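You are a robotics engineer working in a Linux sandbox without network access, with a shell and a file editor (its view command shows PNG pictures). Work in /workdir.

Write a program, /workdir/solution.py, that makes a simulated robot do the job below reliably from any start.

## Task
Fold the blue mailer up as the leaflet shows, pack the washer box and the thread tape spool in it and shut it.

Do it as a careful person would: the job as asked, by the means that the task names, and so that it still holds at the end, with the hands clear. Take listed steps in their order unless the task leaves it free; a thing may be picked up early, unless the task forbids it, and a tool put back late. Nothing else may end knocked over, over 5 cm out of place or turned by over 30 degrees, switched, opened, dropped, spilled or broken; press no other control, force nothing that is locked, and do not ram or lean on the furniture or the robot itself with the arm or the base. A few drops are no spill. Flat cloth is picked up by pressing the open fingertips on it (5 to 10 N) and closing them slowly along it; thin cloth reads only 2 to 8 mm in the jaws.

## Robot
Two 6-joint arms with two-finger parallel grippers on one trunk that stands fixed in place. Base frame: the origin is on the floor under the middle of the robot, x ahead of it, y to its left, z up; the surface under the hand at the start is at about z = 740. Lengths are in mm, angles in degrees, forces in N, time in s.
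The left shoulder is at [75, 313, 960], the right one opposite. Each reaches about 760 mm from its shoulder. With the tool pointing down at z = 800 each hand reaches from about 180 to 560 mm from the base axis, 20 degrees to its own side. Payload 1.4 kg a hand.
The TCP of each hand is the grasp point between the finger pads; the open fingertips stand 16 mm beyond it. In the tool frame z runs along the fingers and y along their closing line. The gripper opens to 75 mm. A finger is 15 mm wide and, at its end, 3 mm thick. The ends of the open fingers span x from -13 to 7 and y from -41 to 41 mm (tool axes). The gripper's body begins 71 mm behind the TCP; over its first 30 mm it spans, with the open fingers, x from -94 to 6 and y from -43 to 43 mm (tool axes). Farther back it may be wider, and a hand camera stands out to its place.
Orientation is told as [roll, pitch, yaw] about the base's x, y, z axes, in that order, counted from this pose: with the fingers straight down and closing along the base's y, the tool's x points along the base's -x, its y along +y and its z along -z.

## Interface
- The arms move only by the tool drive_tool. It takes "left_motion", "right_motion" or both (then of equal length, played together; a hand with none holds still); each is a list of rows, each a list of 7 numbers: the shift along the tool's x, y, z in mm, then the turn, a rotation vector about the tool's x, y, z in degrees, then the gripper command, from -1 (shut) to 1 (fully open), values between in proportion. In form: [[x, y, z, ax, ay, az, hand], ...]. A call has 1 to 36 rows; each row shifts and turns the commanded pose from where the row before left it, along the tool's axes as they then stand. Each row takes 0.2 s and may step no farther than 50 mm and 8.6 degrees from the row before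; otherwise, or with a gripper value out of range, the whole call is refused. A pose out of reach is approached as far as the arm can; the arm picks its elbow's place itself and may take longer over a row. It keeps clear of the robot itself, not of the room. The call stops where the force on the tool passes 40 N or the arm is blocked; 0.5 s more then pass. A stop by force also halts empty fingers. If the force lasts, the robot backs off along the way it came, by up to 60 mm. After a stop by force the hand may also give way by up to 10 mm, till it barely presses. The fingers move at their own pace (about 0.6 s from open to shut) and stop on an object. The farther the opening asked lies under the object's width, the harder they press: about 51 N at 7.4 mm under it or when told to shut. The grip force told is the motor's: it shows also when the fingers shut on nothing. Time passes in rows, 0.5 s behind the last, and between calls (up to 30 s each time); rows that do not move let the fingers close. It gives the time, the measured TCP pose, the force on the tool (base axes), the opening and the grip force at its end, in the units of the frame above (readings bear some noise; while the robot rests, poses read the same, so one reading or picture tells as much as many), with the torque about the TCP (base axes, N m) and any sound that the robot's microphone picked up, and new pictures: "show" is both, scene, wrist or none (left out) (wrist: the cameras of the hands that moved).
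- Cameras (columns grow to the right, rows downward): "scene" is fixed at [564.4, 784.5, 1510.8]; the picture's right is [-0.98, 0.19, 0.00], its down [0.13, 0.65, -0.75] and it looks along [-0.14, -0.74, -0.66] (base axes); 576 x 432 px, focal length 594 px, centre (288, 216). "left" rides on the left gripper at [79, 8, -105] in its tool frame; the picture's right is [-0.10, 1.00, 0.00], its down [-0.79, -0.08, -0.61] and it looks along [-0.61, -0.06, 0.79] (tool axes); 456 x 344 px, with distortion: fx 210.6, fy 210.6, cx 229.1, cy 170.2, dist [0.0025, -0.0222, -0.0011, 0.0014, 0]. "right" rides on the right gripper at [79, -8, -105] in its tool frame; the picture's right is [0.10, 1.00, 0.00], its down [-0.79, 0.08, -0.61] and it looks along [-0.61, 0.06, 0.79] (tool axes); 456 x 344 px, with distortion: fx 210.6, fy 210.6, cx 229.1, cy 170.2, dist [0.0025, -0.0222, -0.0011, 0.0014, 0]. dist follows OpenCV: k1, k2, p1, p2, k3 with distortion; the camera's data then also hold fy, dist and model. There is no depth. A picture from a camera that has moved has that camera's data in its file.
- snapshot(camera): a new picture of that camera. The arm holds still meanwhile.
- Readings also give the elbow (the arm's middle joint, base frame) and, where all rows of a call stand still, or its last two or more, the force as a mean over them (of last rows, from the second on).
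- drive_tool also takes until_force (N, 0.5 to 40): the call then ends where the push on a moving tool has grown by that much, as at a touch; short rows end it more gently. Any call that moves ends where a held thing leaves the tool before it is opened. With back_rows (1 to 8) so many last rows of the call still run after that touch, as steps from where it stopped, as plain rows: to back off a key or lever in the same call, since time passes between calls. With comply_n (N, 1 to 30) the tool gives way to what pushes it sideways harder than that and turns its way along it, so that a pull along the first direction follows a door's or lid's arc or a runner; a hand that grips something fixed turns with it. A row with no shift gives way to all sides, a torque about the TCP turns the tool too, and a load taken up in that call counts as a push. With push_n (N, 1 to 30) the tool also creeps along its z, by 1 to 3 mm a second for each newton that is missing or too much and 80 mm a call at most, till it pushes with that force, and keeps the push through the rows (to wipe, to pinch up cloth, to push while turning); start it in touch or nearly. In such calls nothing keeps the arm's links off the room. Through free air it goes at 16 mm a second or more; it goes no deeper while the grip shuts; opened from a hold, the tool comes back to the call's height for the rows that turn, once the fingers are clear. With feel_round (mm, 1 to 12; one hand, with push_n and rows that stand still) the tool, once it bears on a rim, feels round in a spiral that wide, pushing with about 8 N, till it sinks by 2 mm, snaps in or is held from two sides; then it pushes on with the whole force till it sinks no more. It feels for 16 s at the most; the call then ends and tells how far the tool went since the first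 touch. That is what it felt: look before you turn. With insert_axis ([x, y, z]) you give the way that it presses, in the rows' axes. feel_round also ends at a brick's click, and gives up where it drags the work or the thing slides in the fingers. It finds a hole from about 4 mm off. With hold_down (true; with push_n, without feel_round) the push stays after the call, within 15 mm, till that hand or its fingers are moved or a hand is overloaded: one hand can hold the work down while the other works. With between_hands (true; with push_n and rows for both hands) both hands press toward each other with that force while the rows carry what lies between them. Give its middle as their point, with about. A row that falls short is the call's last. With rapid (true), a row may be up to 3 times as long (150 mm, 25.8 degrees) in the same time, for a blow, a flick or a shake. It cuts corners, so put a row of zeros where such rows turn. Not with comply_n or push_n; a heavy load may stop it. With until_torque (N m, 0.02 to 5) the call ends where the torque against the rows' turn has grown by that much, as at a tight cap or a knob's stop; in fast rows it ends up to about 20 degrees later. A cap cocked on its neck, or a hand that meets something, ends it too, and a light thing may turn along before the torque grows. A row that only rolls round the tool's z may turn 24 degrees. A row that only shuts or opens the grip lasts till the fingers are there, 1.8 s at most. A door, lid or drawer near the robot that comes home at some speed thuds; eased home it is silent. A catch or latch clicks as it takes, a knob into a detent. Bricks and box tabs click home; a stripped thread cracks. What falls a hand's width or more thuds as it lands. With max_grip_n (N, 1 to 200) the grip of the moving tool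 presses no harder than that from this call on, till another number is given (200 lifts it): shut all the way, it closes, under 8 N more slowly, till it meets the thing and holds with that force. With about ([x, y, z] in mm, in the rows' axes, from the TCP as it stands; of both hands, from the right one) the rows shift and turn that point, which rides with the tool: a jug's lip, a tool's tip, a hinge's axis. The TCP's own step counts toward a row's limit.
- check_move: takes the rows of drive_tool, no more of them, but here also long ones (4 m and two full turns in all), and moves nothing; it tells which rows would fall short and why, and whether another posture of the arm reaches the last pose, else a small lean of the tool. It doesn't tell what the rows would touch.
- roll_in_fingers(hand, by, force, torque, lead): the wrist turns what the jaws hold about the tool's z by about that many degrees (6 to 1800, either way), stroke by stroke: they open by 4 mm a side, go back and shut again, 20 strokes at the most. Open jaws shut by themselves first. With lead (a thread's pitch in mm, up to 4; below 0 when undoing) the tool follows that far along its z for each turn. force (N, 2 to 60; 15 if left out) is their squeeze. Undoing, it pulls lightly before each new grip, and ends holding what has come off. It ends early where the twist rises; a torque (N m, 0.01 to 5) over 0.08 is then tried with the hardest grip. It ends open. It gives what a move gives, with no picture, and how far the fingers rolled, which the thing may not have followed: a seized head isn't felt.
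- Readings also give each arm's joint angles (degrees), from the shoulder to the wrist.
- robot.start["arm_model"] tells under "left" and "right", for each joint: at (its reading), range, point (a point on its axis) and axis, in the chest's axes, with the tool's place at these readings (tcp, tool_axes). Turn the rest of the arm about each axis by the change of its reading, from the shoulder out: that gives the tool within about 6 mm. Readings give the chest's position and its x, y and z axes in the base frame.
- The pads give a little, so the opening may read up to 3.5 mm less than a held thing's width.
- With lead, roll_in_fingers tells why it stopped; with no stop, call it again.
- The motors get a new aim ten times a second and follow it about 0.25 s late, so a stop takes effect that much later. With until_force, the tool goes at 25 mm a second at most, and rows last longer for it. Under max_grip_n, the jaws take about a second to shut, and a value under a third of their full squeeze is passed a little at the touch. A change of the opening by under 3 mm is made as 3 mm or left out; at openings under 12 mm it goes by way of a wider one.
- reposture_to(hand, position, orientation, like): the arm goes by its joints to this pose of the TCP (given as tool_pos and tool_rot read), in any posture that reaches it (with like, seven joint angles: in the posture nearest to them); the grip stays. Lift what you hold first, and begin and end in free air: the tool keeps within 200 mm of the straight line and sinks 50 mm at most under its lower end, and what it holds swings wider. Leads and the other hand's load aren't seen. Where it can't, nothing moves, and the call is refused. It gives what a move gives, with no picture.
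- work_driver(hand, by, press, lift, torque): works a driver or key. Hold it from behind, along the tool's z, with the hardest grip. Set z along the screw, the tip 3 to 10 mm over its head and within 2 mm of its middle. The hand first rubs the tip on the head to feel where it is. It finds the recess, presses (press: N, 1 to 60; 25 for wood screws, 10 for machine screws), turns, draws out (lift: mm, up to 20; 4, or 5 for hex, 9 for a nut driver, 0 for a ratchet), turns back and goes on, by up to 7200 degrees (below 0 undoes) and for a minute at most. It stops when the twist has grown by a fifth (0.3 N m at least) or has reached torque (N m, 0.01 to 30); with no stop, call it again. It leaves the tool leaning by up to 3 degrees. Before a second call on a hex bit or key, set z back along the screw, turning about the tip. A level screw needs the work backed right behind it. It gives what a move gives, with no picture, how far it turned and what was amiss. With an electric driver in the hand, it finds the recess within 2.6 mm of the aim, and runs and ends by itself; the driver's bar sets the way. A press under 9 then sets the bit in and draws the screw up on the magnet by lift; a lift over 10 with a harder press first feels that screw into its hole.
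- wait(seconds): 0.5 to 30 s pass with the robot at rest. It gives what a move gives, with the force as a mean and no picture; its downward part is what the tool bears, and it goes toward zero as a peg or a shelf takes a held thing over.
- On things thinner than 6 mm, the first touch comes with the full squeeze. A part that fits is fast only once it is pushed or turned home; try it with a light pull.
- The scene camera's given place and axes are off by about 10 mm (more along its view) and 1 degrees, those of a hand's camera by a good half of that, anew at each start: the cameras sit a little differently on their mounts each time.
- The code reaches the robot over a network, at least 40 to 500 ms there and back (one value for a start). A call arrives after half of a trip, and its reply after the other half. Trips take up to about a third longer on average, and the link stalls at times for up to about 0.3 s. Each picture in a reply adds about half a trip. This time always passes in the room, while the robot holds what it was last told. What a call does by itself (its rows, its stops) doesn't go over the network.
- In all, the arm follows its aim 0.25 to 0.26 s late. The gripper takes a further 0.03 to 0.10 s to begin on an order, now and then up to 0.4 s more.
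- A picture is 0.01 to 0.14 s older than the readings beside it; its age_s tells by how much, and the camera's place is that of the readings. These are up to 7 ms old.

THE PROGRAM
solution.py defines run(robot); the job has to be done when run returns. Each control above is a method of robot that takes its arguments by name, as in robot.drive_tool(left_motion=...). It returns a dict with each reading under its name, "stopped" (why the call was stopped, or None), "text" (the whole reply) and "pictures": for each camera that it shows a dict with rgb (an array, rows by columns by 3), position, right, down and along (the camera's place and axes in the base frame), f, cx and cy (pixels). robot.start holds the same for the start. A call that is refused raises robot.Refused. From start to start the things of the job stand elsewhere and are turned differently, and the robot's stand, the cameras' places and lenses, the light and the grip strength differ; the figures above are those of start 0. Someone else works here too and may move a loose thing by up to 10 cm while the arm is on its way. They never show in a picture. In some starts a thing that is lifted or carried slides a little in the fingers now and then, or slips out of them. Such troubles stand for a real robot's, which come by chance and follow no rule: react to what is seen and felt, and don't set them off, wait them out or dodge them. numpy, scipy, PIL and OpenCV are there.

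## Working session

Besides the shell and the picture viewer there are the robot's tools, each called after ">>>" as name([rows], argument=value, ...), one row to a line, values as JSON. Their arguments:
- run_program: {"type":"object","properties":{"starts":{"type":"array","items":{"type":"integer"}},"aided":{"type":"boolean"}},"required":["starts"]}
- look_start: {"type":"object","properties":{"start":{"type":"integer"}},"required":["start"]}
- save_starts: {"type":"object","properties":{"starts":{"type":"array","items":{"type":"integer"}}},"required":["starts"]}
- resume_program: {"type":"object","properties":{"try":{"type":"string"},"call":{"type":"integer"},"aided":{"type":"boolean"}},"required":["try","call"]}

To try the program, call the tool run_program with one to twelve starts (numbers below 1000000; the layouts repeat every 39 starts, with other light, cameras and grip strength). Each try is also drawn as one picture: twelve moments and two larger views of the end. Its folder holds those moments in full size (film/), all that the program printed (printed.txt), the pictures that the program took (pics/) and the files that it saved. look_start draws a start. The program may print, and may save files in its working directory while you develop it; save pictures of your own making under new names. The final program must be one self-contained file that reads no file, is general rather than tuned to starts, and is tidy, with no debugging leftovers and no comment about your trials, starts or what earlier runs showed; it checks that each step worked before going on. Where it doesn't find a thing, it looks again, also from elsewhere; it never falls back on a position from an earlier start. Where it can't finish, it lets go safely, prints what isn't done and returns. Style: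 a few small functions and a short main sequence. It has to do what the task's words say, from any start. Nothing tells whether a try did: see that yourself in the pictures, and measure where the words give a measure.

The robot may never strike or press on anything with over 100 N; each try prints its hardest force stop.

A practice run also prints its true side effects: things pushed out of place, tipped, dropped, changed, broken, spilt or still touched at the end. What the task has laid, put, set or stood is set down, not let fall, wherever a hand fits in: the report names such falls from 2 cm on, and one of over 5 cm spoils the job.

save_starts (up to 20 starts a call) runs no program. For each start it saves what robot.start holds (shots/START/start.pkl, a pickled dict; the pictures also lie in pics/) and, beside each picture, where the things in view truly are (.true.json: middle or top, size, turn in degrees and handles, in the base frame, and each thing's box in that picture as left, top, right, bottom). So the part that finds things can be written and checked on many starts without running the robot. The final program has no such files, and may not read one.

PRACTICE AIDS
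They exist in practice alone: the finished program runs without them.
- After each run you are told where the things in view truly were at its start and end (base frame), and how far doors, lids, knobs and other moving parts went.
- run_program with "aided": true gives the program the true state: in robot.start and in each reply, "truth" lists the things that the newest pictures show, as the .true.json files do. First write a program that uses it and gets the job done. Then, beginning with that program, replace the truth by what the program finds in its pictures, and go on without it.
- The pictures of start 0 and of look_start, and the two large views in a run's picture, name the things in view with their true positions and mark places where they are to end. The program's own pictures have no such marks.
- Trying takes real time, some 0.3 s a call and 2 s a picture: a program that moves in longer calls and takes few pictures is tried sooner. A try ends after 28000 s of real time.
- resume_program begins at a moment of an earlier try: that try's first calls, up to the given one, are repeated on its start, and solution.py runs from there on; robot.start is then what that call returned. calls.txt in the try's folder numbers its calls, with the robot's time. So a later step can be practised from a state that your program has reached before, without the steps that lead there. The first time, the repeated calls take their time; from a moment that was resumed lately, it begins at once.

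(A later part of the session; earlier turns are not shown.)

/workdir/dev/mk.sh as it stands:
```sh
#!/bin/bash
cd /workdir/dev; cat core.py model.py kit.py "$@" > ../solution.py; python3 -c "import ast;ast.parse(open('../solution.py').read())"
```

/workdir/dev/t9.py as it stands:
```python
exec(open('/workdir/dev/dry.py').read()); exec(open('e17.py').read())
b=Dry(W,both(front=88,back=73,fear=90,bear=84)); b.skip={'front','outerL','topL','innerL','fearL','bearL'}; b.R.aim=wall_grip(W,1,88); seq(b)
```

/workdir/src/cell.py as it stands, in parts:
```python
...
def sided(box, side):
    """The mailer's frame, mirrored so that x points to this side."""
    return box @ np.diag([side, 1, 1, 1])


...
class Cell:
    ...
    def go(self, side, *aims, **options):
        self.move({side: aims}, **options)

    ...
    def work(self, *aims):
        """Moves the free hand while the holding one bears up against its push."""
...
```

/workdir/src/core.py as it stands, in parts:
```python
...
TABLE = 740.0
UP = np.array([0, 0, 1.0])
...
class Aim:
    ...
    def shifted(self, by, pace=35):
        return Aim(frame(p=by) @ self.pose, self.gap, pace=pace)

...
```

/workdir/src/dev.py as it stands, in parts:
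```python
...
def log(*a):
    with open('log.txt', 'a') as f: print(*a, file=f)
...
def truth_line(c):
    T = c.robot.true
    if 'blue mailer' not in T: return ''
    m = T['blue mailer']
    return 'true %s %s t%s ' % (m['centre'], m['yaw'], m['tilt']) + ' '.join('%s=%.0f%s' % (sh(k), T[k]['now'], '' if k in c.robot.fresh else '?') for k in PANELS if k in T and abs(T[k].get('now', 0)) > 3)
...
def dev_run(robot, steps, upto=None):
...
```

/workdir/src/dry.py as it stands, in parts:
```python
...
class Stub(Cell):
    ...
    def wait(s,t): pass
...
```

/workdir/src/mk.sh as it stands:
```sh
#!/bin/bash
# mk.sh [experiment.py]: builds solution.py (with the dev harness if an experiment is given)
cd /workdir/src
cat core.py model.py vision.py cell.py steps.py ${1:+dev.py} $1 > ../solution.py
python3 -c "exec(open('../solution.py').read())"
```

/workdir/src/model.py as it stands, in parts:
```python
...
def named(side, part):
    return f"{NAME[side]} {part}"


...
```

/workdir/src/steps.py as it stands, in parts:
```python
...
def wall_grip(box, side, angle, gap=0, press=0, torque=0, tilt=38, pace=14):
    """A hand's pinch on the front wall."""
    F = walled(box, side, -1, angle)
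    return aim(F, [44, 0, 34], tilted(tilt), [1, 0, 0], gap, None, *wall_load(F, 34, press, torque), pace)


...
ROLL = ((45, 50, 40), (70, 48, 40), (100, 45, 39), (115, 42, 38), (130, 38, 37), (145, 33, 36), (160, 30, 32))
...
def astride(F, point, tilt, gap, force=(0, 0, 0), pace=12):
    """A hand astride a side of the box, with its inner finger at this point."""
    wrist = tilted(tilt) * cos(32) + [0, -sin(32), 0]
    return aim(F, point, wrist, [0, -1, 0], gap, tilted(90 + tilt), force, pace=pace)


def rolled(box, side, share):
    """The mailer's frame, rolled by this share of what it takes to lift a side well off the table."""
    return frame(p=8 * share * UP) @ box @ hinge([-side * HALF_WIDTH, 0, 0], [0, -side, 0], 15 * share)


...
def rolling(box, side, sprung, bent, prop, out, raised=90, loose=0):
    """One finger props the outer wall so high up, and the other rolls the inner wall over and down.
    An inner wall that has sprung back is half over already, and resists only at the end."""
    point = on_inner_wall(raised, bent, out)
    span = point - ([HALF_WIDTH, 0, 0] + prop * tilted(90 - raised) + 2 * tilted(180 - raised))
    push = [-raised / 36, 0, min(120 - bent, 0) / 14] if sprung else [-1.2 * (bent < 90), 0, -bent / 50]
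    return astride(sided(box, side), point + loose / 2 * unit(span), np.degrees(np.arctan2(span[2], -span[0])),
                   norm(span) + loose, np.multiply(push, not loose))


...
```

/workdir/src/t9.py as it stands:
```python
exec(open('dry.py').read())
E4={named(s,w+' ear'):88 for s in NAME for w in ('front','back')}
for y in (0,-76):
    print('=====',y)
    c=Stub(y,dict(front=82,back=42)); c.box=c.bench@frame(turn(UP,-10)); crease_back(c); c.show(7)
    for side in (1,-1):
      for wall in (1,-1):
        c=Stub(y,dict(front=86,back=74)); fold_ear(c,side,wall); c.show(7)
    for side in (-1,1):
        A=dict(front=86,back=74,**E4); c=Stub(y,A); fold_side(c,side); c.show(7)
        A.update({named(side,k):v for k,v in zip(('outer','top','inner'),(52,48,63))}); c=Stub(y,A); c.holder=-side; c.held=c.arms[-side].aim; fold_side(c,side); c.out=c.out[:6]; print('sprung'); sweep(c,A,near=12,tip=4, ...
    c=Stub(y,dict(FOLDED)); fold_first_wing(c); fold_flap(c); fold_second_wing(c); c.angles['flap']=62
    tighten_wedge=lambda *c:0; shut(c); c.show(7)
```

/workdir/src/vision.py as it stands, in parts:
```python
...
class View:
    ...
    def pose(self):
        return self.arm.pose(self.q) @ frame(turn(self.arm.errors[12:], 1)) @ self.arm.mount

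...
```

```bash
cd /workdir/src; sed -i 's|push = \[-raised / 36,|push = [-raised / 45,|' steps.py; cat > x12.py <<'E'
NAMES='survey clearS clearW slide measure front back earRF earRB earLF earLB sideL sideR packS packW wingR flap wingL shut'.split()
STEPS=[(n,*s[1:]) for n,s in zip(NAMES,STEPS)]+[('end',None)]
PEEK=()
MODE=[0]; DONE=set()
_seen=seen_roll
def seen_roll(cell, box, side):
    if MODE[0]==1 and side not in DONE:
        DONE.add(side); cell.go(-side,wall_grip(rolled(box,side,.45 if side<0 else .3),-side,88))
    cell.robot.fresh=set(); r=_seen(cell,box,side); T=cell.robot.true
    log('  ROLL',cell.robot.n,r,'inner z',T[named(side,'inner')]['centre'][2],truth_line(cell)); return r
_seat=seat_tabs
def seat_tabs(cell, side):
    if MODE[0]!=2 or cell.tries: return _seat(cell,side)
    def inner(x, height, gap, out=0, down=0):
        return astride(F, [x, 0, height], 0, gap, [out, down / 4, -down])
    F = sided(cell.box, side)
    cell.go(side, inner(57, 24, 30, 0, 1), inner(51, 15, 36, 0, 1), inner(49, 4, 38, 0, 3))
    height = cell.arms[side].pose()[2, 3] - TABLE + 10
    cell.go(side, *(inner(87 - gap, height, gap) for gap in (38, 24, 15, 13, 13, 13))); cell.wait(3)
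    cell.work(inner(72, height, 22),inner(55, height, 60), inner(55, height, 60).shifted(75 * UP, 25))
def run(robot):
    MODE[0]=int(robot.start['pictures']['scene']['rgb'].sum())%3; print('MODE',MODE[0]); dev_run(robot,STEPS,'end')
E
./mk.sh x12.py; python3 t9.py | tail -3
```

```text
   begin_roll:469 r [74.  0. 73.]  tip:Rt=0 tip:Ri=0 fing:Rt=0 fing:Ri=0 tip:Rfe=3
   begin_roll:469 r [69.  0. 64.]  tip:Ri=0 tip:Rfe=2 fing:Rt=3 fing:Ri=0
   tuck_flap:851 r [ -0. -31.  69.] [ 56.  23. 138. -19. 124. -44.] 7
```

>>> run_program(starts=[309,252,254,265,6,321,322,323,324,325,326,327], aided=true)

```text
start 309: the program ran to its end; ended at 638 s after 232 calls; force stops 0; side effects: none; picture: runs/098_start309/film.png
truly, at the start (base frame, mm): blue mailer middle [421.0, -81.0, 741.0], turned -70.0 degrees; washer box middle [493.0, 200.0, 749.0], turned 89.0 degrees; blue mailer inside top [425.0, -80.0, 743.0], turned -70.0 degrees; thread tape spool middle [637.0, 143.0, 748.0], turned 47.0 degrees; blue mailer right front ear middle [382.0, -211.0, 741.0], turned to -0.0 degrees (shut 90.0, open 0.0); blue mailer front wall middle [344.0, -109.0, 741.0], turned to 0.0 degrees (shut 90.0, open 0.0); blue mailer left inner wall middle [359.0, 90.0, 741.0], turned to 0.0 degrees (shut 90.0, open 0.0); blue mailer right outer wall middle [461.0, -191.0, 741.0], turned to -0.0 degrees (shut 90.0, open 0.0); blue mailer left wall top middle [370.0, 60.0, 741.0], turned to 0.0 degrees (shut 90.0, open 0.0); blue mailer right wall top middle [472.0, -222.0, 741.0], turned to 0.0 degrees (shut 90.0, open 0.0); blue mailer left outer wall middle [381.0, 30.0, 741.0], turned to -0.0 degrees (shut 90.0, open 0.0); blue mailer right inner wall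 middle [483.0, -252.0, 741.0], turned to 0.0 degrees (shut 90.0, open 0.0); blue mailer left back ear middle [461.0, 49.0, 741.0], turned to 0.0 degrees (shut 90.0, open 0.0); blue mailer left front ear middle [308.0, -7.0, 741.0], turned to -0.0 degrees (shut 90.0, open 0.0); blue mailer right back ear middle [535.0, -155.0, 741.0], turned to 0.0 degrees (shut 90.0, open 0.0); blue mailer back wall middle [499.0, -52.0, 741.0], turned to -0.0 degrees (shut 90.0, open 0.0)
truly, at the end (base frame, mm): blue mailer right wall top middle [384.0, -84.0, 799.0], turned to 92.9 degrees (shut 90.0, open 0.0); blue mailer left wall top middle [391.0, 86.0, 799.0], turned to 92.5 degrees (shut 90.0, open 0.0); blue mailer right outer wall middle [384.0, -87.0, 771.0], turned to 89.5 degrees (shut 90.0, open 0.0); blue mailer left outer wall middle [391.0, 90.0, 771.0], turned to 89.5 degrees (shut 90.0, open 0.0); blue mailer right inner wall middle [384.0, -80.0, 771.0], turned to 86.4 degrees (shut 90.0, open 0.0); blue mailer right lid wing middle [385.0, -74.0, 776.0], turned to 94.3 degrees (shut 90.0, open 0.0); blue mailer left inner wall middle [391.0, 83.0, 771.0], turned to 86.8 degrees (shut 90.0, open 0.0); blue mailer left lid wing middle [391.0, 76.0, 776.0], turned to 94.6 degrees (shut 90.0, open 0.0); blue mailer lid middle [388.0, 1.0, 797.0], turned to 91.2 degrees (shut 90.0, open 0.0); blue mailer front wall middle [333.0, 4.0, 770.0], turned to 89.1 degrees (shut 90.0, open 0.0); blue mailer back wall middle [441.0, -1.0, 771.0], turned to 91.3 degrees (shut 90.0, open 0.0); leaflet middle [706.0, -337.0, 873.0], turned -125.0 degrees
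truly, parts that move: blue mailer right front ear turns from 90 (shut) to 0 (open) degrees: -0 at the start, -4.2 to 152.8 on the way, 89.5 at the end; blue mailer front wall turns from 90 (shut) to 0 (open) degrees: 0 at the start, 0 to 137.8 on the way, 89.1 at the end; blue mailer left inner wall turns from 90 (shut) to 0 (open) degrees: 0 at the start, 0 to 110.4 on the way, 86.8 at the end; blue mailer right outer wall turns from 90 (shut) to 0 (open) degrees: -0 at the start, -0.2 to 90.4 on the way, 89.5 at the end; blue mailer left wall top turns from 90 (shut) to 0 (open) degrees: 0 at the start, -0.1 to 94.2 on the way, 92.5 at the end; blue mailer right wall top turns from 90 (shut) to 0 (open) degrees: 0 at the start, -0.1 to 98.7 on the way, 92.9 at the end; blue mailer left outer wall turns from 90 (shut) to 0 (open) degrees: -0 at the start, -0 to 90.4 on the way, 89.5 at the end; blue mailer right inner wall turns from 90 (shut) to 0 (open) degrees: 0 at the start, 0 to 102.4 on the way, 86.4 at the end
MODE 0

start 252: the program ran to its end; ended at 728 s after 264 calls; force stops 0; side effects: none; picture: runs/098_start252/film.png
truly, at the start (base frame, mm): blue mailer middle [421.0, -96.0, 741.0], turned -135.0 degrees; washer box middle [581.0, 189.0, 749.0], turned 152.0 degrees; blue mailer inside top [424.0, -99.0, 743.0], turned -135.0 degrees; thread tape spool middle [665.0, 78.0, 748.0], turned 45.0 degrees; blue mailer right front ear middle [287.0, -115.0, 741.0], turned to -0.0 degrees (shut 90.0, open 0.0); blue mailer right outer wall middle [338.0, -179.0, 741.0], turned to -0.0 degrees (shut 90.0, open 0.0); blue mailer right wall top middle [315.0, -202.0, 741.0], turned to 0.0 degrees (shut 90.0, open 0.0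); blue mailer left front ear middle [440.0, 39.0, 741.0], turned to -0.0 degrees (shut 90.0, open 0.0); blue mailer right inner wall middle [293.0, -224.0, 741.0], turned to 0.0 degrees (shut 90.0, open 0.0); blue mailer front wall middle [363.0, -37.0, 741.0], turned to 0.0 degrees (shut 90.0, open 0.0); blue mailer right back ear middle [402.0, -230.0, 741.0], turned to 0.0 degrees (shut 90.0, open 0.0); blue mailer back wall middle [480.0, -155.0, 741.0], turned to -0.0 degrees (shut 90.0, open 0.0); blue mailer left wall top middle [527.0, 10.0, 741.0], turned to 0.0 degrees (shut 90.0, open 0.0); blue mailer left outer wall middle [504.0, -13.0, 741.0], turned to -0.0 degrees (shut 90.0, open 0.0); blue mailer left inner wall middle [550.0, 33.0, 741.0], turned to 0.0 degrees (shut 90.0, open 0.0); blue mailer right lid wing middle [468.0, -282.0, 741.0], turned to 0.0 degrees (shut 90.0, open 0.0)
truly, at the end (base frame, mm): blue mailer right wall top middle [389.0, -102.0, 799.0], turned to 92.8 degrees (shut 90.0, open 0.0); blue mailer left wall top middle [398.0, 68.0, 800.0], turned to 81.4 degrees (shut 90.0, open 0.0); blue mailer right outer wall middle [389.0, -106.0, 771.0], turned to 89.5 degrees (shut 90.0, open 0.0); blue mailer left outer wall middle [398.0, 71.0, 771.0], turned to 89.6 degrees (shut 90.0, open 0.0); blue mailer right inner wall middle [389.0, -99.0, 771.0], turned to 86.5 degrees (shut 90.0, open 0.0); blue mailer right lid wing middle [390.0, -92.0, 776.0], turned to 95.0 degrees (shut 90.0, open 0.0); blue mailer left inner wall middle [398.0, 64.0, 772.0], turned to 97.8 degrees (shut 90.0, open 0.0); blue mailer lid middle [394.0, -17.0, 797.0], turned to 91.4 degrees (shut 90.0, open 0.0); blue mailer front wall middle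 [339.0, -14.0, 770.0], turned to 89.2 degrees (shut 90.0, open 0.0); blue mailer back wall middle [447.0, -20.0, 771.0], turned to 91.2 degrees (shut 90.0, open 0.0); leaflet middle [731.0, -406.0, 873.0], turned -135.0 degrees
truly, parts that move: blue mailer right front ear turns from 90 (shut) to 0 (open) degrees: -0 at the start, -5.8 to 157.1 on the way, 89.5 at the end; blue mailer right outer wall turns from 90 (shut) to 0 (open) degrees: -0 at the start, -0.3 to 90.4 on the way, 89.5 at the end; blue mailer right wall top turns from 90 (shut) to 0 (open) degrees: 0 at the start, -0.1 to 99.3 on the way, 92.8 at the end; blue mailer left front ear turns from 90 (shut) to 0 (open) degrees: -0 at the start, -5.8 to 145.8 on the way, 89.5 at the end; blue mailer right inner wall turns from 90 (shut) to 0 (open) degrees: 0 at the start, 0 to 108.1 on the way, 86.5 at the end; blue mailer front wall turns from 90 (shut) to 0 (open) degrees: 0 at the start, 0 to 138.9 on the way, 89.2 at the end; blue mailer right back ear turns from 90 (shut) to 0 (open) degrees: 0 at the start, -3.7 to 154.7 on the way, 89.5 at the end; blue mailer back wall turns from 90 (shut) to 0 (open) degrees: -0 at the start, -0 to 137.5 on the way, 91.2 at the end
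MODE 2
TROUBLE fold_side the side has sprung open
TROUBLE fold_side the side has sprung open

start 254: the program ran to its end; ended at 612 s after 221 calls; force stops 0; side effects: none; picture: runs/098_start254/film.png
truly, at the start (base frame, mm): blue mailer middle [359.0, -55.0, 741.0], turned -130.0 degrees; washer box middle [575.0, 137.0, 749.0], turned -140.0 degrees; blue mailer inside top [362.0, -57.0, 743.0], turned -130.0 degrees; thread tape spool middle [627.0, 17.0, 748.0], turned 41.0 degrees; blue mailer right back ear middle [351.0, -190.0, 741.0], turned to 0.0 degrees (shut 90.0, open 0.0); blue mailer right outer wall middle [283.0, -144.0, 741.0], turned to -0.0 degrees (shut 90.0, open 0.0); blue mailer right wall top middle [262.0, -169.0, 741.0], turned to 0.0 degrees (shut 90.0, open 0.0); blue mailer right lid wing middle [421.0, -236.0, 741.0], turned to 0.0 degrees (shut 90.0, open 0.0); blue mailer right inner wall middle [242.0, -193.0, 741.0], turned to 0.0 degrees (shut 90.0, open 0.0); blue mailer back wall middle [422.0, -108.0, 741.0], turned to -0.0 degrees (shut 90.0, open 0.0); blue mailer lid middle [484.0, -161.0, 741.0], turned to -0.0 degrees (shut 90.0, open 0.0); blue mailer right front ear middle [226.0, -85.0, 741.0], turned to -0.0 degrees (shut 90.0, open 0.0); blue mailer front wall middle [296.0, -1.0, 741.0], turned to -0.0 degrees (shut 90.0, open 0.0); blue mailer tuck flap middle [544.0, -211.0, 741.0], turned to -0.0 degrees (shut 90.0, open 0.0); blue mailer left back ear middle [491.0, -25.0, 741.0], turned to 0.0 degrees (shut 90.0, open 0.0); blue mailer left lid wing middle [548.0, -86.0, 741.0], turned to 0.0 degrees (shut 90.0, open 0.0)
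truly, at the end (base frame, mm): blue mailer right wall top middle [352.0, -109.0, 799.0], turned to 92.9 degrees (shut 90.0, open 0.0); blue mailer left wall top middle [370.0, 61.0, 799.0], turned to 92.6 degrees (shut 90.0, open 0.0); blue mailer right outer wall middle [352.0, -112.0, 771.0], turned to 89.5 degrees (shut 90.0, open 0.0); blue mailer left outer wall middle [370.0, 64.0, 771.0], turned to 89.5 degrees (shut 90.0, open 0.0); blue mailer right lid wing middle [354.0, -100.0, 776.0], turned to 93.0 degrees (shut 90.0, open 0.0); blue mailer right inner wall middle [353.0, -105.0, 771.0], turned to 86.4 degrees (shut 90.0, open 0.0); blue mailer left inner wall middle [369.0, 57.0, 771.0], turned to 86.7 degrees (shut 90.0, open 0.0); blue mailer left lid wing middle [369.0, 51.0, 776.0], turned to 94.6 degrees (shut 90.0, open 0.0); blue mailer lid middle [361.0, -24.0, 797.0], turned to 91.4 degrees (shut 90.0, open 0.0); blue mailer front wall middle [307.0, -19.0, 770.0], turned to 89.3 degrees (shut 90.0, open 0.0); blue mailer back wall middle [414.0, -30.0, 771.0], turned to 91.2 degrees (shut 90.0, open 0.0); leaflet middle [721.0, -403.0, 873.0], turned -130.0 degrees
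truly, parts that move: blue mailer right back ear turns from 90 (shut) to 0 (open) degrees: 0 at the start, -3 to 150.1 on the way, 89.5 at the end; blue mailer right outer wall turns from 90 (shut) to 0 (open) degrees: -0 at the start, -1.4 to 90.5 on the way, 89.5 at the end; blue mailer right wall top turns from 90 (shut) to 0 (open) degrees: 0 at the start, -0.1 to 99.2 on the way, 92.9 at the end; blue mailer right lid wing turns from 90 (shut) to 0 (open) degrees: 0 at the start, -1.7 to 160.3 on the way, 93 at the end; blue mailer right inner wall turns from 90 (shut) to 0 (open) degrees: 0 at the start, 0 to 109.9 on the way, 86.4 at the end; blue mailer back wall turns from 90 (shut) to 0 (open) degrees: -0 at the start, -0 to 136.1 on the way, 91.2 at the end; blue mailer lid turns from 90 (shut) to 0 (open) degrees: -0 at the start, -1.3 to 91.4 on the way, 91.4 at the end; blue mailer right front ear turns from 90 (shut) to 0 (open) degrees: -0 at the start, -6.6 to 158.7 on the way, 89.5 at the end
MODE 0

start 265: the program ran to its end; ended at 695 s after 235 calls; force stops 0; side effects: none; picture: runs/098_start265/film.png
truly, at the start (base frame, mm): blue mailer middle [354.0, -127.0, 741.0], turned -173.0 degrees; washer box middle [492.0, 89.0, 749.0], turned 22.0 degrees; blue mailer inside top [355.0, -131.0, 743.0], turned -173.0 degrees; thread tape spool middle [602.0, -34.0, 748.0], turned 54.0 degrees; blue mailer back wall middle [364.0, -210.0, 741.0], turned to -0.0 degrees (shut 90.0, open 0.0); blue mailer right back ear middle [256.0, -221.0, 741.0], turned to 0.0 degrees (shut 90.0, open 0.0); blue mailer lid middle [374.0, -291.0, 741.0], turned to -0.0 degrees (shut 90.0, open 0.0); blue mailer right lid wing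 middle [276.0, -303.0, 741.0], turned to 0.0 degrees (shut 90.0, open 0.0); blue mailer right outer wall middle [237.0, -141.0, 741.0], turned to -0.0 degrees (shut 90.0, open 0.0); blue mailer right wall top middle [205.0, -145.0, 741.0], turned to 0.0 degrees (shut 90.0, open 0.0); blue mailer tuck flap middle [383.0, -368.0, 741.0], turned to -0.0 degrees (shut 90.0, open 0.0); blue mailer left back ear middle [472.0, -195.0, 741.0], turned to 0.0 degrees (shut 90.0, open 0.0); blue mailer left lid wing middle [471.0, -279.0, 741.0], turned to 0.0 degrees (shut 90.0, open 0.0); blue mailer right inner wall middle [174.0, -149.0, 741.0], turned to 0.0 degrees (shut 90.0, open 0.0); blue mailer front wall middle [344.0, -45.0, 741.0], turned to 0.0 degrees (shut 90.0, open 0.0); blue mailer right front ear middle [237.0, -59.0, 741.0], turned to -0.0 degrees (shut 90.0, open 0.0)
truly, at the end (base frame, mm): blue mailer left wall top middle [399.0, 70.0, 799.0], turned to 92.4 degrees (shut 90.0, open 0.0); blue mailer right wall top middle [390.0, -100.0, 799.0], turned to 92.8 degrees (shut 90.0, open 0.0); blue mailer left outer wall middle [399.0, 73.0, 771.0], turned to 89.5 degrees (shut 90.0, open 0.0); blue mailer left inner wall middle [399.0, 66.0, 771.0], turned to 86.9 degrees (shut 90.0, open 0.0); blue mailer left lid wing middle [399.0, 61.0, 776.0], turned to 92.9 degrees (shut 90.0, open 0.0); blue mailer right outer wall middle [390.0, -104.0, 771.0], turned to 89.5 degrees (shut 90.0, open 0.0); blue mailer right inner wall middle [390.0, -96.0, 771.0], turned to 86.4 degrees (shut 90.0, open 0.0); blue mailer right lid wing middle [391.0, -90.0, 776.0], turned to 95.4 degrees (shut 90.0, open 0.0); blue mailer lid middle [395.0, -15.0, 797.0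], turned to 91.4 degrees (shut 90.0, open 0.0); blue mailer front wall middle [340.0, -12.0, 770.0], turned to 89.2 degrees (shut 90.0, open 0.0); blue mailer back wall middle [448.0, -18.0, 771.0], turned to 91.2 degrees (shut 90.0, open 0.0); leaflet middle [678.0, -458.0, 873.0], turned -136.0 degrees
truly, parts that move: blue mailer back wall turns from 90 (shut) to 0 (open) degrees: -0 at the start, -0 to 137.4 on the way, 91.2 at the end; blue mailer right back ear turns from 90 (shut) to 0 (open) degrees: 0 at the start, -3.6 to 153.8 on the way, 89.5 at the end; blue mailer lid turns from 90 (shut) to 0 (open) degrees: -0 at the start, -1.1 to 91.4 on the way, 91.4 at the end; blue mailer right lid wing turns from 90 (shut) to 0 (open) degrees: 0 at the start, -0.9 to 161.9 on the way, 95.4 at the end; blue mailer right outer wall turns from 90 (shut) to 0 (open) degrees: -0 at the start, -1.1 to 90.4 on the way, 89.5 at the end; blue mailer right wall top turns from 90 (shut) to 0 (open) degrees: 0 at the start, 0 to 97.6 on the way, 92.8 at the end; blue mailer tuck flap turns from 90 (shut) to 0 (open) degrees: -0 at the start, -1.4 to 120.2 on the way, 88.2 at the end; blue mailer left back ear turns from 90 (shut) to 0 (open) degrees: 0 at the start, -1.2 to 153.2 on the way, 89.5 at the end
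MODE 0
TROUBLE pack the thread tape spool has moved

start 6: the program ran to its end; ended at 933 s after 296 calls; force stops 0; side effects: none; picture: runs/098_start6/film.png
truly, at the start (base frame, mm): blue mailer middle [299.0, -219.0, 741.0], turned -46.0 degrees; washer box middle [492.0, 168.0, 749.0], turned 30.0 degrees; blue mailer inside top [302.0, -216.0, 743.0], turned -46.0 degrees; thread tape spool middle [506.0, 47.0, 748.0], turned 63.0 degrees; blue mailer back wall middle [359.0, -162.0, 741.0], turned to -0.0 degrees (shut 90.0, open 0.0); blue mailer right outer wall middle [380.0, -304.0, 741.0], turned to -0.0 degrees (shut 90.0, open 0.0); blue mailer front wall middle [239.0, -277.0, 741.0], turned to 0.0 degrees (shut 90.0, open 0.0); blue mailer right back ear middle [433.0, -241.0, 741.0], turned to 0.0 degrees (shut 90.0, open 0.0); blue mailer right wall top middle [403.0, -327.0, 741.0], turned to 0.0 degrees (shut 90.0, open 0.0); blue mailer right front ear middle [315.0, -354.0, 741.0], turned to -0.0 degrees (shut 90.0, open 0.0); blue mailer left outer wall middle [217.0, -135.0, 741.0], turned to -0.0 degrees (shut 90.0, open 0.0); blue mailer left back ear middle [282.0, -84.0, 741.0], turned to 0.0 degrees (shut 90.0, open 0.0); blue mailer lid middle [417.0, -105.0, 741.0], turned to -0.0 degrees (shut 90.0, open 0.0); blue mailer right lid wing middle [486.0, -176.0, 741.0], turned to 0.0 degrees (shut 90.0, open 0.0); blue mailer right inner wall middle [425.0, -350.0, 741.0], turned to 0.0 degrees (shut 90.0, open 0.0); blue mailer left front ear middle [165.0, -198.0, 741.0], turned to -0.0 degrees (shut 90.0, open 0.0)
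truly, at the end (base frame, mm): blue mailer right wall top middle [355.0, -72.0, 799.0], turned to 92.4 degrees (shut 90.0, open 0.0); blue mailer left wall top middle [370.0, 98.0, 800.0], turned to 80.8 degrees (shut 90.0, open 0.0); blue mailer left outer wall middle [370.0, 101.0, 771.0], turned to 89.6 degrees (shut 90.0, open 0.0); blue mailer right outer wall middle [355.0, -75.0, 771.0], turned to 89.5 degrees (shut 90.0, open 0.0); blue mailer left inner wall middle [370.0, 94.0, 772.0], turned to 98.4 degrees (shut 90.0, open 0.0); blue mailer right inner wall middle [356.0, -68.0, 771.0], turned to 86.9 degrees (shut 90.0, open 0.0); blue mailer right lid wing middle [357.0, -63.0, 776.0], turned to 93.8 degrees (shut 90.0, open 0.0); blue mailer lid middle [363.0, 13.0, 797.0], turned to 91.3 degrees (shut 90.0, open 0.0); blue mailer front wall middle [308.0, 17.0, 770.0], turned to 89.2 degrees (shut 90.0, open 0.0); blue mailer back wall middle [416.0, 8.0, 771.0], turned to 91.2 degrees (shut 90.0, open 0.0); leaflet middle [621.0, -348.0, 873.0], turned -120.0 degrees; yellow dish towel middle [727.0, -8.0, 769.0], its own corners [[770.0, -126.0, 746.0], [733.0, -24.0, 741.0], [706.0, 81.0, 741.0], [792.0, 14.0, 741.0]], 16% lying open
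truly, parts that move: blue mailer back wall turns from 90 (shut) to 0 (open) degrees: -0 at the start, -0 to 137.5 on the way, 91.2 at the end; blue mailer right outer wall turns from 90 (shut) to 0 (open) degrees: -0 at the start, -0.2 to 90.4 on the way, 89.5 at the end; blue mailer front wall turns from 90 (shut) to 0 (open) degrees: 0 at the start, 0 to 138.1 on the way, 89.2 at the end; blue mailer right back ear turns from 90 (shut) to 0 (open) degrees: 0 at the start, -3.7 to 150.3 on the way, 89.5 at the end; blue mailer right wall top turns from 90 (shut) to 0 (open) degrees: 0 at the start, -0.2 to 98.9 on the way, 92.4 at the end; blue mailer right front ear turns from 90 (shut) to 0 (open) degrees: -0 at the start, -4.6 to 155.4 on the way, 89.5 at the end; blue mailer left outer wall turns from 90 (shut) to 0 (open) degrees: -0 at the start, -0 to 90.5 on the way, 89.6 at the end; blue mailer left back ear turns from 90 (shut) to 0 (open) degrees: 0 at the start, -1.2 to 147.5 on the way, 89.5 at the end
MODE 2
TROUBLE fold_side the side has sprung open
TROUBLE fold_side the side has sprung open
TROUBLE pack the thread tape spool wasn't caught

start 321: the program ran to its end; ended at 634 s after 247 calls; force stops 0; side effects: none; picture: runs/098_start321/film.png
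truly, at the start (base frame, mm): blue mailer middle [386.0, 10.0, 741.0], turned -135.0 degrees; washer box middle [566.0, 293.0, 749.0], turned -118.0 degrees; blue mailer inside top [389.0, 7.0, 743.0], turned -135.0 degrees; thread tape spool middle [629.0, 184.0, 748.0], turned 45.0 degrees; blue mailer right lid wing middle [433.0, -176.0, 741.0], turned to 0.0 degrees (shut 90.0, open 0.0); blue mailer right inner wall middle [257.0, -118.0, 741.0], turned to 0.0 degrees (shut 90.0, open 0.0); blue mailer right back ear middle [367.0, -124.0, 741.0], turned to 0.0 degrees (shut 90.0, open 0.0); blue mailer right wall top middle [280.0, -96.0, 741.0], turned to 0.0 degrees (shut 90.0, open 0.0); blue mailer right outer wall middle [303.0, -73.0, 741.0], turned to -0.0 degrees (shut 90.0, open 0.0); blue mailer tuck flap middle [557.0, -161.0, 741.0], turned to -0.0 degrees (shut 90.0, open 0.0)
truly, at the end (base frame, mm): blue mailer left wall top middle [366.0, 92.0, 799.0], turned to 92.2 degrees (shut 90.0, open 0.0); blue mailer right wall top middle [350.0, -78.0, 799.0], turned to 92.9 degrees (shut 90.0, open 0.0); blue mailer left outer wall middle [366.0, 95.0, 771.0], turned to 89.5 degrees (shut 90.0, open 0.0); blue mailer left inner wall middle [365.0, 88.0, 771.0], turned to 87.1 degrees (shut 90.0, open 0.0); blue mailer left lid wing middle [365.0, 82.0, 776.0], turned to 95.0 degrees (shut 90.0, open 0.0); blue mailer right outer wall middle [349.0, -81.0, 771.0], turned to 89.5 degrees (shut 90.0, open 0.0); blue mailer right inner wall middle [350.0, -74.0, 771.0], turned to 86.4 degrees (shut 90.0, open 0.0); blue mailer right lid wing middle [351.0, -68.0, 776.0], turned to 94.0 degrees (shut 90.0, open 0.0); blue mailer lid middle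 [358.0, 7.0, 797.0], turned to 91.4 degrees (shut 90.0, open 0.0); blue mailer front wall middle [304.0, 12.0, 770.0], turned to 89.3 degrees (shut 90.0, open 0.0); blue mailer back wall middle [411.0, 2.0, 771.0], turned to 91.2 degrees (shut 90.0, open 0.0); leaflet middle [696.0, -300.0, 873.0], turned -135.0 degrees
truly, parts that move: blue mailer right lid wing turns from 90 (shut) to 0 (open) degrees: 0 at the start, -1.1 to 160.1 on the way, 94 at the end; blue mailer right inner wall turns from 90 (shut) to 0 (open) degrees: 0 at the start, 0 to 109.1 on the way, 86.4 at the end; blue mailer right back ear turns from 90 (shut) to 0 (open) degrees: 0 at the start, -4.3 to 147.4 on the way, 89.5 at the end; blue mailer right wall top turns from 90 (shut) to 0 (open) degrees: 0 at the start, -0.1 to 99.2 on the way, 92.9 at the end; blue mailer right outer wall turns from 90 (shut) to 0 (open) degrees: -0 at the start, -0 to 90.5 on the way, 89.5 at the end; blue mailer tuck flap turns from 90 (shut) to 0 (open) degrees: -0 at the start, -1 to 124.9 on the way, 88.2 at the end; blue mailer left front ear turns from 90 (shut) to 0 (open) degrees: -0 at the start, -4.5 to 148.5 on the way, 89.5 at the end; blue mailer left inner wall turns from 90 (shut) to 0 (open) degrees: 0 at the start, 0 to 111 on the way, 87.1 at the end
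MODE 1
TROUBLE pack the washer box has moved

start 322: the program ran to its end; ended at 604 s after 221 calls; force stops 0; side effects: none; picture: runs/098_start322/film.png
truly, at the start (base frame, mm): blue mailer middle [355.0, -5.0, 741.0], turned -106.0 degrees; washer box middle [520.0, 244.0, 749.0], turned 136.0 degrees; blue mailer inside top [359.0, -6.0, 743.0], turned -106.0 degrees; thread tape spool middle [595.0, 122.0, 748.0], turned 8.0 degrees; blue mailer right outer wall middle [322.0, -117.0, 741.0], turned to -0.0 degrees (shut 90.0, open 0.0); blue mailer right wall top middle [313.0, -149.0, 741.0], turned to 0.0 degrees (shut 90.0, open 0.0); blue mailer left inner wall middle [406.0, 169.0, 741.0], turned to 0.0 degrees (shut 90.0, open 0.0); blue mailer right front ear middle [246.0, -86.0, 741.0], turned to -0.0 degrees (shut 90.0, open 0.0); blue mailer right inner wall middle [304.0, -179.0, 741.0], turned to 0.0 degrees (shut 90.0, open 0.0); blue mailer left wall top middle [397.0, 139.0, 741.0], turned to 0.0 degrees (shut 90.0, open 0.0); blue mailer left front ear middle [307.0, 123.0, 741.0], turned to -0.0 degrees (shut 90.0, open 0.0); blue mailer right back ear middle [403.0, -132.0, 741.0], turned to 0.0 degrees (shut 90.0, open 0.0); blue mailer left outer wall middle [388.0, 108.0, 741.0], turned to -0.0 degrees (shut 90.0, open 0.0); blue mailer front wall middle [276.0, 19.0, 741.0], turned to 0.0 degrees (shut 90.0, open 0.0); blue mailer back wall middle [435.0, -28.0, 741.0], turned to -0.0 degrees (shut 90.0, open 0.0); blue mailer left back ear middle [464.0, 76.0, 741.0], turned to 0.0 degrees (shut 90.0, open 0.0)
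truly, at the end (base frame, mm): blue mailer left wall top middle [393.0, 117.0, 799.0], turned to 92.6 degrees (shut 90.0, open 0.0); blue mailer right wall top middle [384.0, -53.0, 799.0], turned to 92.9 degrees (shut 90.0, open 0.0); blue mailer left outer wall middle [393.0, 120.0, 771.0], turned to 89.5 degrees (shut 90.0, open 0.0); blue mailer left lid wing middle [393.0, 109.0, 776.0], turned to 89.8 degrees (shut 90.0, open 0.0); blue mailer left inner wall middle [393.0, 113.0, 771.0], turned to 86.7 degrees (shut 90.0, open 0.0); blue mailer right outer wall middle [383.0, -56.0, 771.0], turned to 89.5 degrees (shut 90.0, open 0.0); blue mailer right lid wing middle [385.0, -45.0, 776.0], turned to 91.0 degrees (shut 90.0, open 0.0); blue mailer right inner wall middle [384.0, -49.0, 771.0], turned to 86.4 degrees (shut 90.0, open 0.0); blue mailer lid middle [389.0, 32.0, 797.0], turned to 91.4 degrees (shut 90.0, open 0.0); blue mailer front wall middle [334.0, 35.0, 770.0], turned to 89.3 degrees (shut 90.0, open 0.0); blue mailer back wall middle [442.0, 29.0, 771.0], turned to 91.1 degrees (shut 90.0, open 0.0); leaflet middle [679.0, -281.0, 873.0], turned -128.0 degrees
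truly, parts that move: blue mailer right outer wall turns from 90 (shut) to 0 (open) degrees: -0 at the start, -0 to 90.4 on the way, 89.5 at the end; blue mailer right wall top turns from 90 (shut) to 0 (open) degrees: 0 at the start, -0.2 to 98.2 on the way, 92.9 at the end; blue mailer left inner wall turns from 90 (shut) to 0 (open) degrees: 0 at the start, 0 to 104.4 on the way, 86.7 at the end; blue mailer right front ear turns from 90 (shut) to 0 (open) degrees: -0 at the start, -4.7 to 155.3 on the way, 89.5 at the end; blue mailer right inner wall turns from 90 (shut) to 0 (open) degrees: 0 at the start, 0 to 108.2 on the way, 86.4 at the end; blue mailer left wall top turns from 90 (shut) to 0 (open) degrees: 0 at the start, -0.1 to 94.2 on the way, 92.6 at the end; blue mailer left front ear turns from 90 (shut) to 0 (open) degrees: -0 at the start, -4.7 to 151.2 on the way, 89.5 at the end; blue mailer right back ear turns from 90 (shut) to 0 (open) degrees: 0 at the start, -4.1 to 155.5 on the way, 89.5 at the end
MODE 0

start 323: the program ran to its end; ended at 731 s after 251 calls; force stops 0; side effects: none; picture: runs/098_start323/film.png
truly, at the start (base frame, mm): blue mailer middle [315.0, -202.0, 741.0], turned -135.0 degrees; washer box middle [522.0, 64.0, 749.0], turned 63.0 degrees; blue mailer inside top [318.0, -205.0, 743.0], turned -135.0 degrees; thread tape spool middle [559.0, -28.0, 748.0], turned 45.0 degrees; blue mailer back wall middle [374.0, -261.0, 741.0], turned to -0.0 degrees (shut 90.0, open 0.0); blue mailer right outer wall middle [232.0, -285.0, 741.0], turned to -0.0 degrees (shut 90.0, open 0.0); blue mailer right back ear middle [296.0, -336.0, 741.0], turned to 0.0 degrees (shut 90.0, open 0.0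); blue mailer front wall middle [257.0, -143.0, 741.0], turned to 0.0 degrees (shut 90.0, open 0.0); blue mailer right wall top middle [209.0, -308.0, 741.0], turned to 0.0 degrees (shut 90.0, open 0.0); blue mailer right front ear middle [180.0, -221.0, 741.0], turned to -0.0 degrees (shut 90.0, open 0.0); blue mailer left outer wall middle [398.0, -119.0, 741.0], turned to -0.0 degrees (shut 90.0, open 0.0); blue mailer left back ear middle [449.0, -183.0, 741.0], turned to 0.0 degrees (shut 90.0, open 0.0); blue mailer lid middle [431.0, -318.0, 741.0], turned to -0.0 degrees (shut 90.0, open 0.0); blue mailer right inner wall middle [187.0, -330.0, 741.0], turned to 0.0 degrees (shut 90.0, open 0.0); blue mailer right lid wing middle [362.0, -388.0, 741.0], turned to 0.0 degrees (shut 90.0, open 0.0); blue mailer left front ear middle [334.0, -67.0, 741.0], turned to -0.0 degrees (shut 90.0, open 0.0)
truly, at the end (base frame, mm): blue mailer left wall top middle [409.0, 70.0, 799.0], turned to 92.3 degrees (shut 90.0, open 0.0); blue mailer right wall top middle [392.0, -99.0, 799.0], turned to 92.8 degrees (shut 90.0, open 0.0); blue mailer left outer wall middle [410.0, 74.0, 771.0], turned to 89.5 degrees (shut 90.0, open 0.0); blue mailer left inner wall middle [409.0, 66.0, 771.0], turned to 87.0 degrees (shut 90.0, open 0.0); blue mailer left lid wing middle [409.0, 61.0, 776.0], turned to 93.5 degrees (shut 90.0, open 0.0); blue mailer right outer wall middle [392.0, -103.0, 771.0], turned to 89.5 degrees (shut 90.0, open 0.0); blue mailer right inner wall middle [393.0, -96.0, 771.0], turned to 86.5 degrees (shut 90.0, open 0.0); blue mailer right lid wing middle [394.0, -89.0, 776.0], turned to 95.6 degrees (shut 90.0, open 0.0); blue mailer lid middle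 [401.0, -15.0, 797.0], turned to 91.4 degrees (shut 90.0, open 0.0); blue mailer front wall middle [347.0, -9.0, 770.0], turned to 89.3 degrees (shut 90.0, open 0.0); blue mailer back wall middle [454.0, -20.0, 771.0], turned to 91.2 degrees (shut 90.0, open 0.0); leaflet middle [625.0, -512.0, 873.0], turned -135.0 degrees
truly, parts that move: blue mailer back wall turns from 90 (shut) to 0 (open) degrees: -0 at the start, -0 to 137.1 on the way, 91.2 at the end; blue mailer right outer wall turns from 90 (shut) to 0 (open) degrees: -0 at the start, -1.1 to 90.5 on the way, 89.5 at the end; blue mailer right back ear turns from 90 (shut) to 0 (open) degrees: 0 at the start, -3 to 158.3 on the way, 89.5 at the end; blue mailer front wall turns from 90 (shut) to 0 (open) degrees: 0 at the start, 0 to 137.4 on the way, 89.3 at the end; blue mailer right wall top turns from 90 (shut) to 0 (open) degrees: 0 at the start, -0.2 to 99.1 on the way, 92.8 at the end; blue mailer right front ear turns from 90 (shut) to 0 (open) degrees: -0 at the start, -3.7 to 151.2 on the way, 89.5 at the end; blue mailer left outer wall turns from 90 (shut) to 0 (open) degrees: -0 at the start, -0 to 90.5 on the way, 89.5 at the end; blue mailer left back ear turns from 90 (shut) to 0 (open) degrees: 0 at the start, -1.2 to 151.4 on the way, 89.5 at the end
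MODE 1
TROUBLE clear_way the thread tape spool has moved

start 324: the program ran to its end; ended at 684 s after 253 calls; force stops 0; side effects: none; picture: runs/098_start324/film.png
truly, at the start (base frame, mm): blue mailer middle [251.0, -128.0, 741.0], turned -139.0 degrees; washer box middle [430.0, 102.0, 749.0], turned -136.0 degrees; blue mailer inside top [254.0, -131.0, 743.0], turned -139.0 degrees; thread tape spool middle [528.0, 100.0, 748.0], turned 54.0 degrees; blue mailer back wall middle [306.0, -191.0, 741.0], turned to -0.0 degrees (shut 90.0, open 0.0); blue mailer left back ear middle [387.0, -118.0, 741.0], turned to 0.0 degrees (shut 90.0, open 0.0); blue mailer lid middle [359.0, -252.0, 741.0], turned to -0.0 degrees (shut 90.0, open 0.0); blue mailer left outer wall middle [340.0, -51.0, 741.0], turned to -0.0 degrees (shut 90.0, open 0.0); blue mailer right back ear middle [223.0, -261.0, 741.0], turned to 0.0 degrees (shut 90.0, open 0.0); blue mailer front wall middle [197.0, -66.0, 741.0], turned to 0.0 degrees (shut 90.0, open 0.0); blue mailer right outer wall middle [163.0, -205.0, 741.0], turned to -0.0 degrees (shut 90.0, open 0.0); blue mailer left lid wing middle [434.0, -188.0, 741.0], turned to 0.0 degrees (shut 90.0, open 0.0); blue mailer left wall top middle [364.0, -29.0, 741.0], turned to 0.0 degrees (shut 90.0, open 0.0); blue mailer right lid wing middle [286.0, -317.0, 741.0], turned to 0.0 degrees (shut 90.0, open 0.0); blue mailer left front ear middle [279.0, 5.0, 741.0], turned to -0.0 degrees (shut 90.0, open 0.0); blue mailer right wall top middle [138.0, -226.0, 741.0], turned to 0.0 degrees (shut 90.0, open 0.0)
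truly, at the end (base frame, mm): blue mailer left wall top middle [405.0, 90.0, 799.0], turned to 92.3 degrees (shut 90.0, open 0.0); blue mailer right wall top middle [398.0, -80.0, 799.0], turned to 92.8 degrees (shut 90.0, open 0.0); blue mailer left outer wall middle [405.0, 94.0, 771.0], turned to 89.5 degrees (shut 90.0, open 0.0); blue mailer right outer wall middle [397.0, -83.0, 771.0], turned to 89.5 degrees (shut 90.0, open 0.0); blue mailer left inner wall middle [405.0, 87.0, 771.0], turned to 87.0 degrees (shut 90.0, open 0.0); blue mailer left lid wing middle [405.0, 80.0, 776.0], turned to 96.1 degrees (shut 90.0, open 0.0); blue mailer right inner wall middle [398.0, -76.0, 771.0], turned to 86.4 degrees (shut 90.0, open 0.0); blue mailer right lid wing middle [399.0, -70.0, 776.0], turned to 94.1 degrees (shut 90.0, open 0.0); blue mailer lid middle [402.0, 5.0, 797.0], turned to 91.3 degrees (shut 90.0, open 0.0); blue mailer front wall middle [347.0, 8.0, 770.0], turned to 89.2 degrees (shut 90.0, open 0.0); blue mailer back wall middle [455.0, 3.0, 771.0], turned to 91.2 degrees (shut 90.0, open 0.0); leaflet middle [622.0, -420.0, 873.0], turned -135.0 degrees; yellow dish towel middle [727.0, -8.0, 769.0], its own corners [[770.0, -126.0, 746.0], [733.0, -24.0, 741.0], [706.0, 81.0, 741.0], [792.0, 14.0, 741.0]], 16% lying open
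truly, parts that move: blue mailer back wall turns from 90 (shut) to 0 (open) degrees: -0 at the start, -0 to 137.4 on the way, 91.2 at the end; blue mailer left back ear turns from 90 (shut) to 0 (open) degrees: 0 at the start, -1.2 to 154.4 on the way, 89.5 at the end; blue mailer lid turns from 90 (shut) to 0 (open) degrees: -0 at the start, -1.5 to 91.3 on the way, 91.3 at the end; blue mailer left outer wall turns from 90 (shut) to 0 (open) degrees: -0 at the start, -0 to 90.5 on the way, 89.5 at the end; blue mailer right back ear turns from 90 (shut) to 0 (open) degrees: 0 at the start, -4.5 to 149.6 on the way, 89.5 at the end; blue mailer front wall turns from 90 (shut) to 0 (open) degrees: 0 at the start, 0 to 138 on the way, 89.2 at the end; blue mailer right outer wall turns from 90 (shut) to 0 (open) degrees: -0 at the start, -0.2 to 90.4 on the way, 89.5 at the end; blue mailer left lid wing turns from 90 (shut) to 0 (open) degrees: 0 at the start, -0.3 to 163.1 on the way, 96.1 at the end
MODE 1

start 325: the program ran to its end; ended at 706 s after 247 calls; force stops 0; side effects: none; picture: runs/098_start325/film.png
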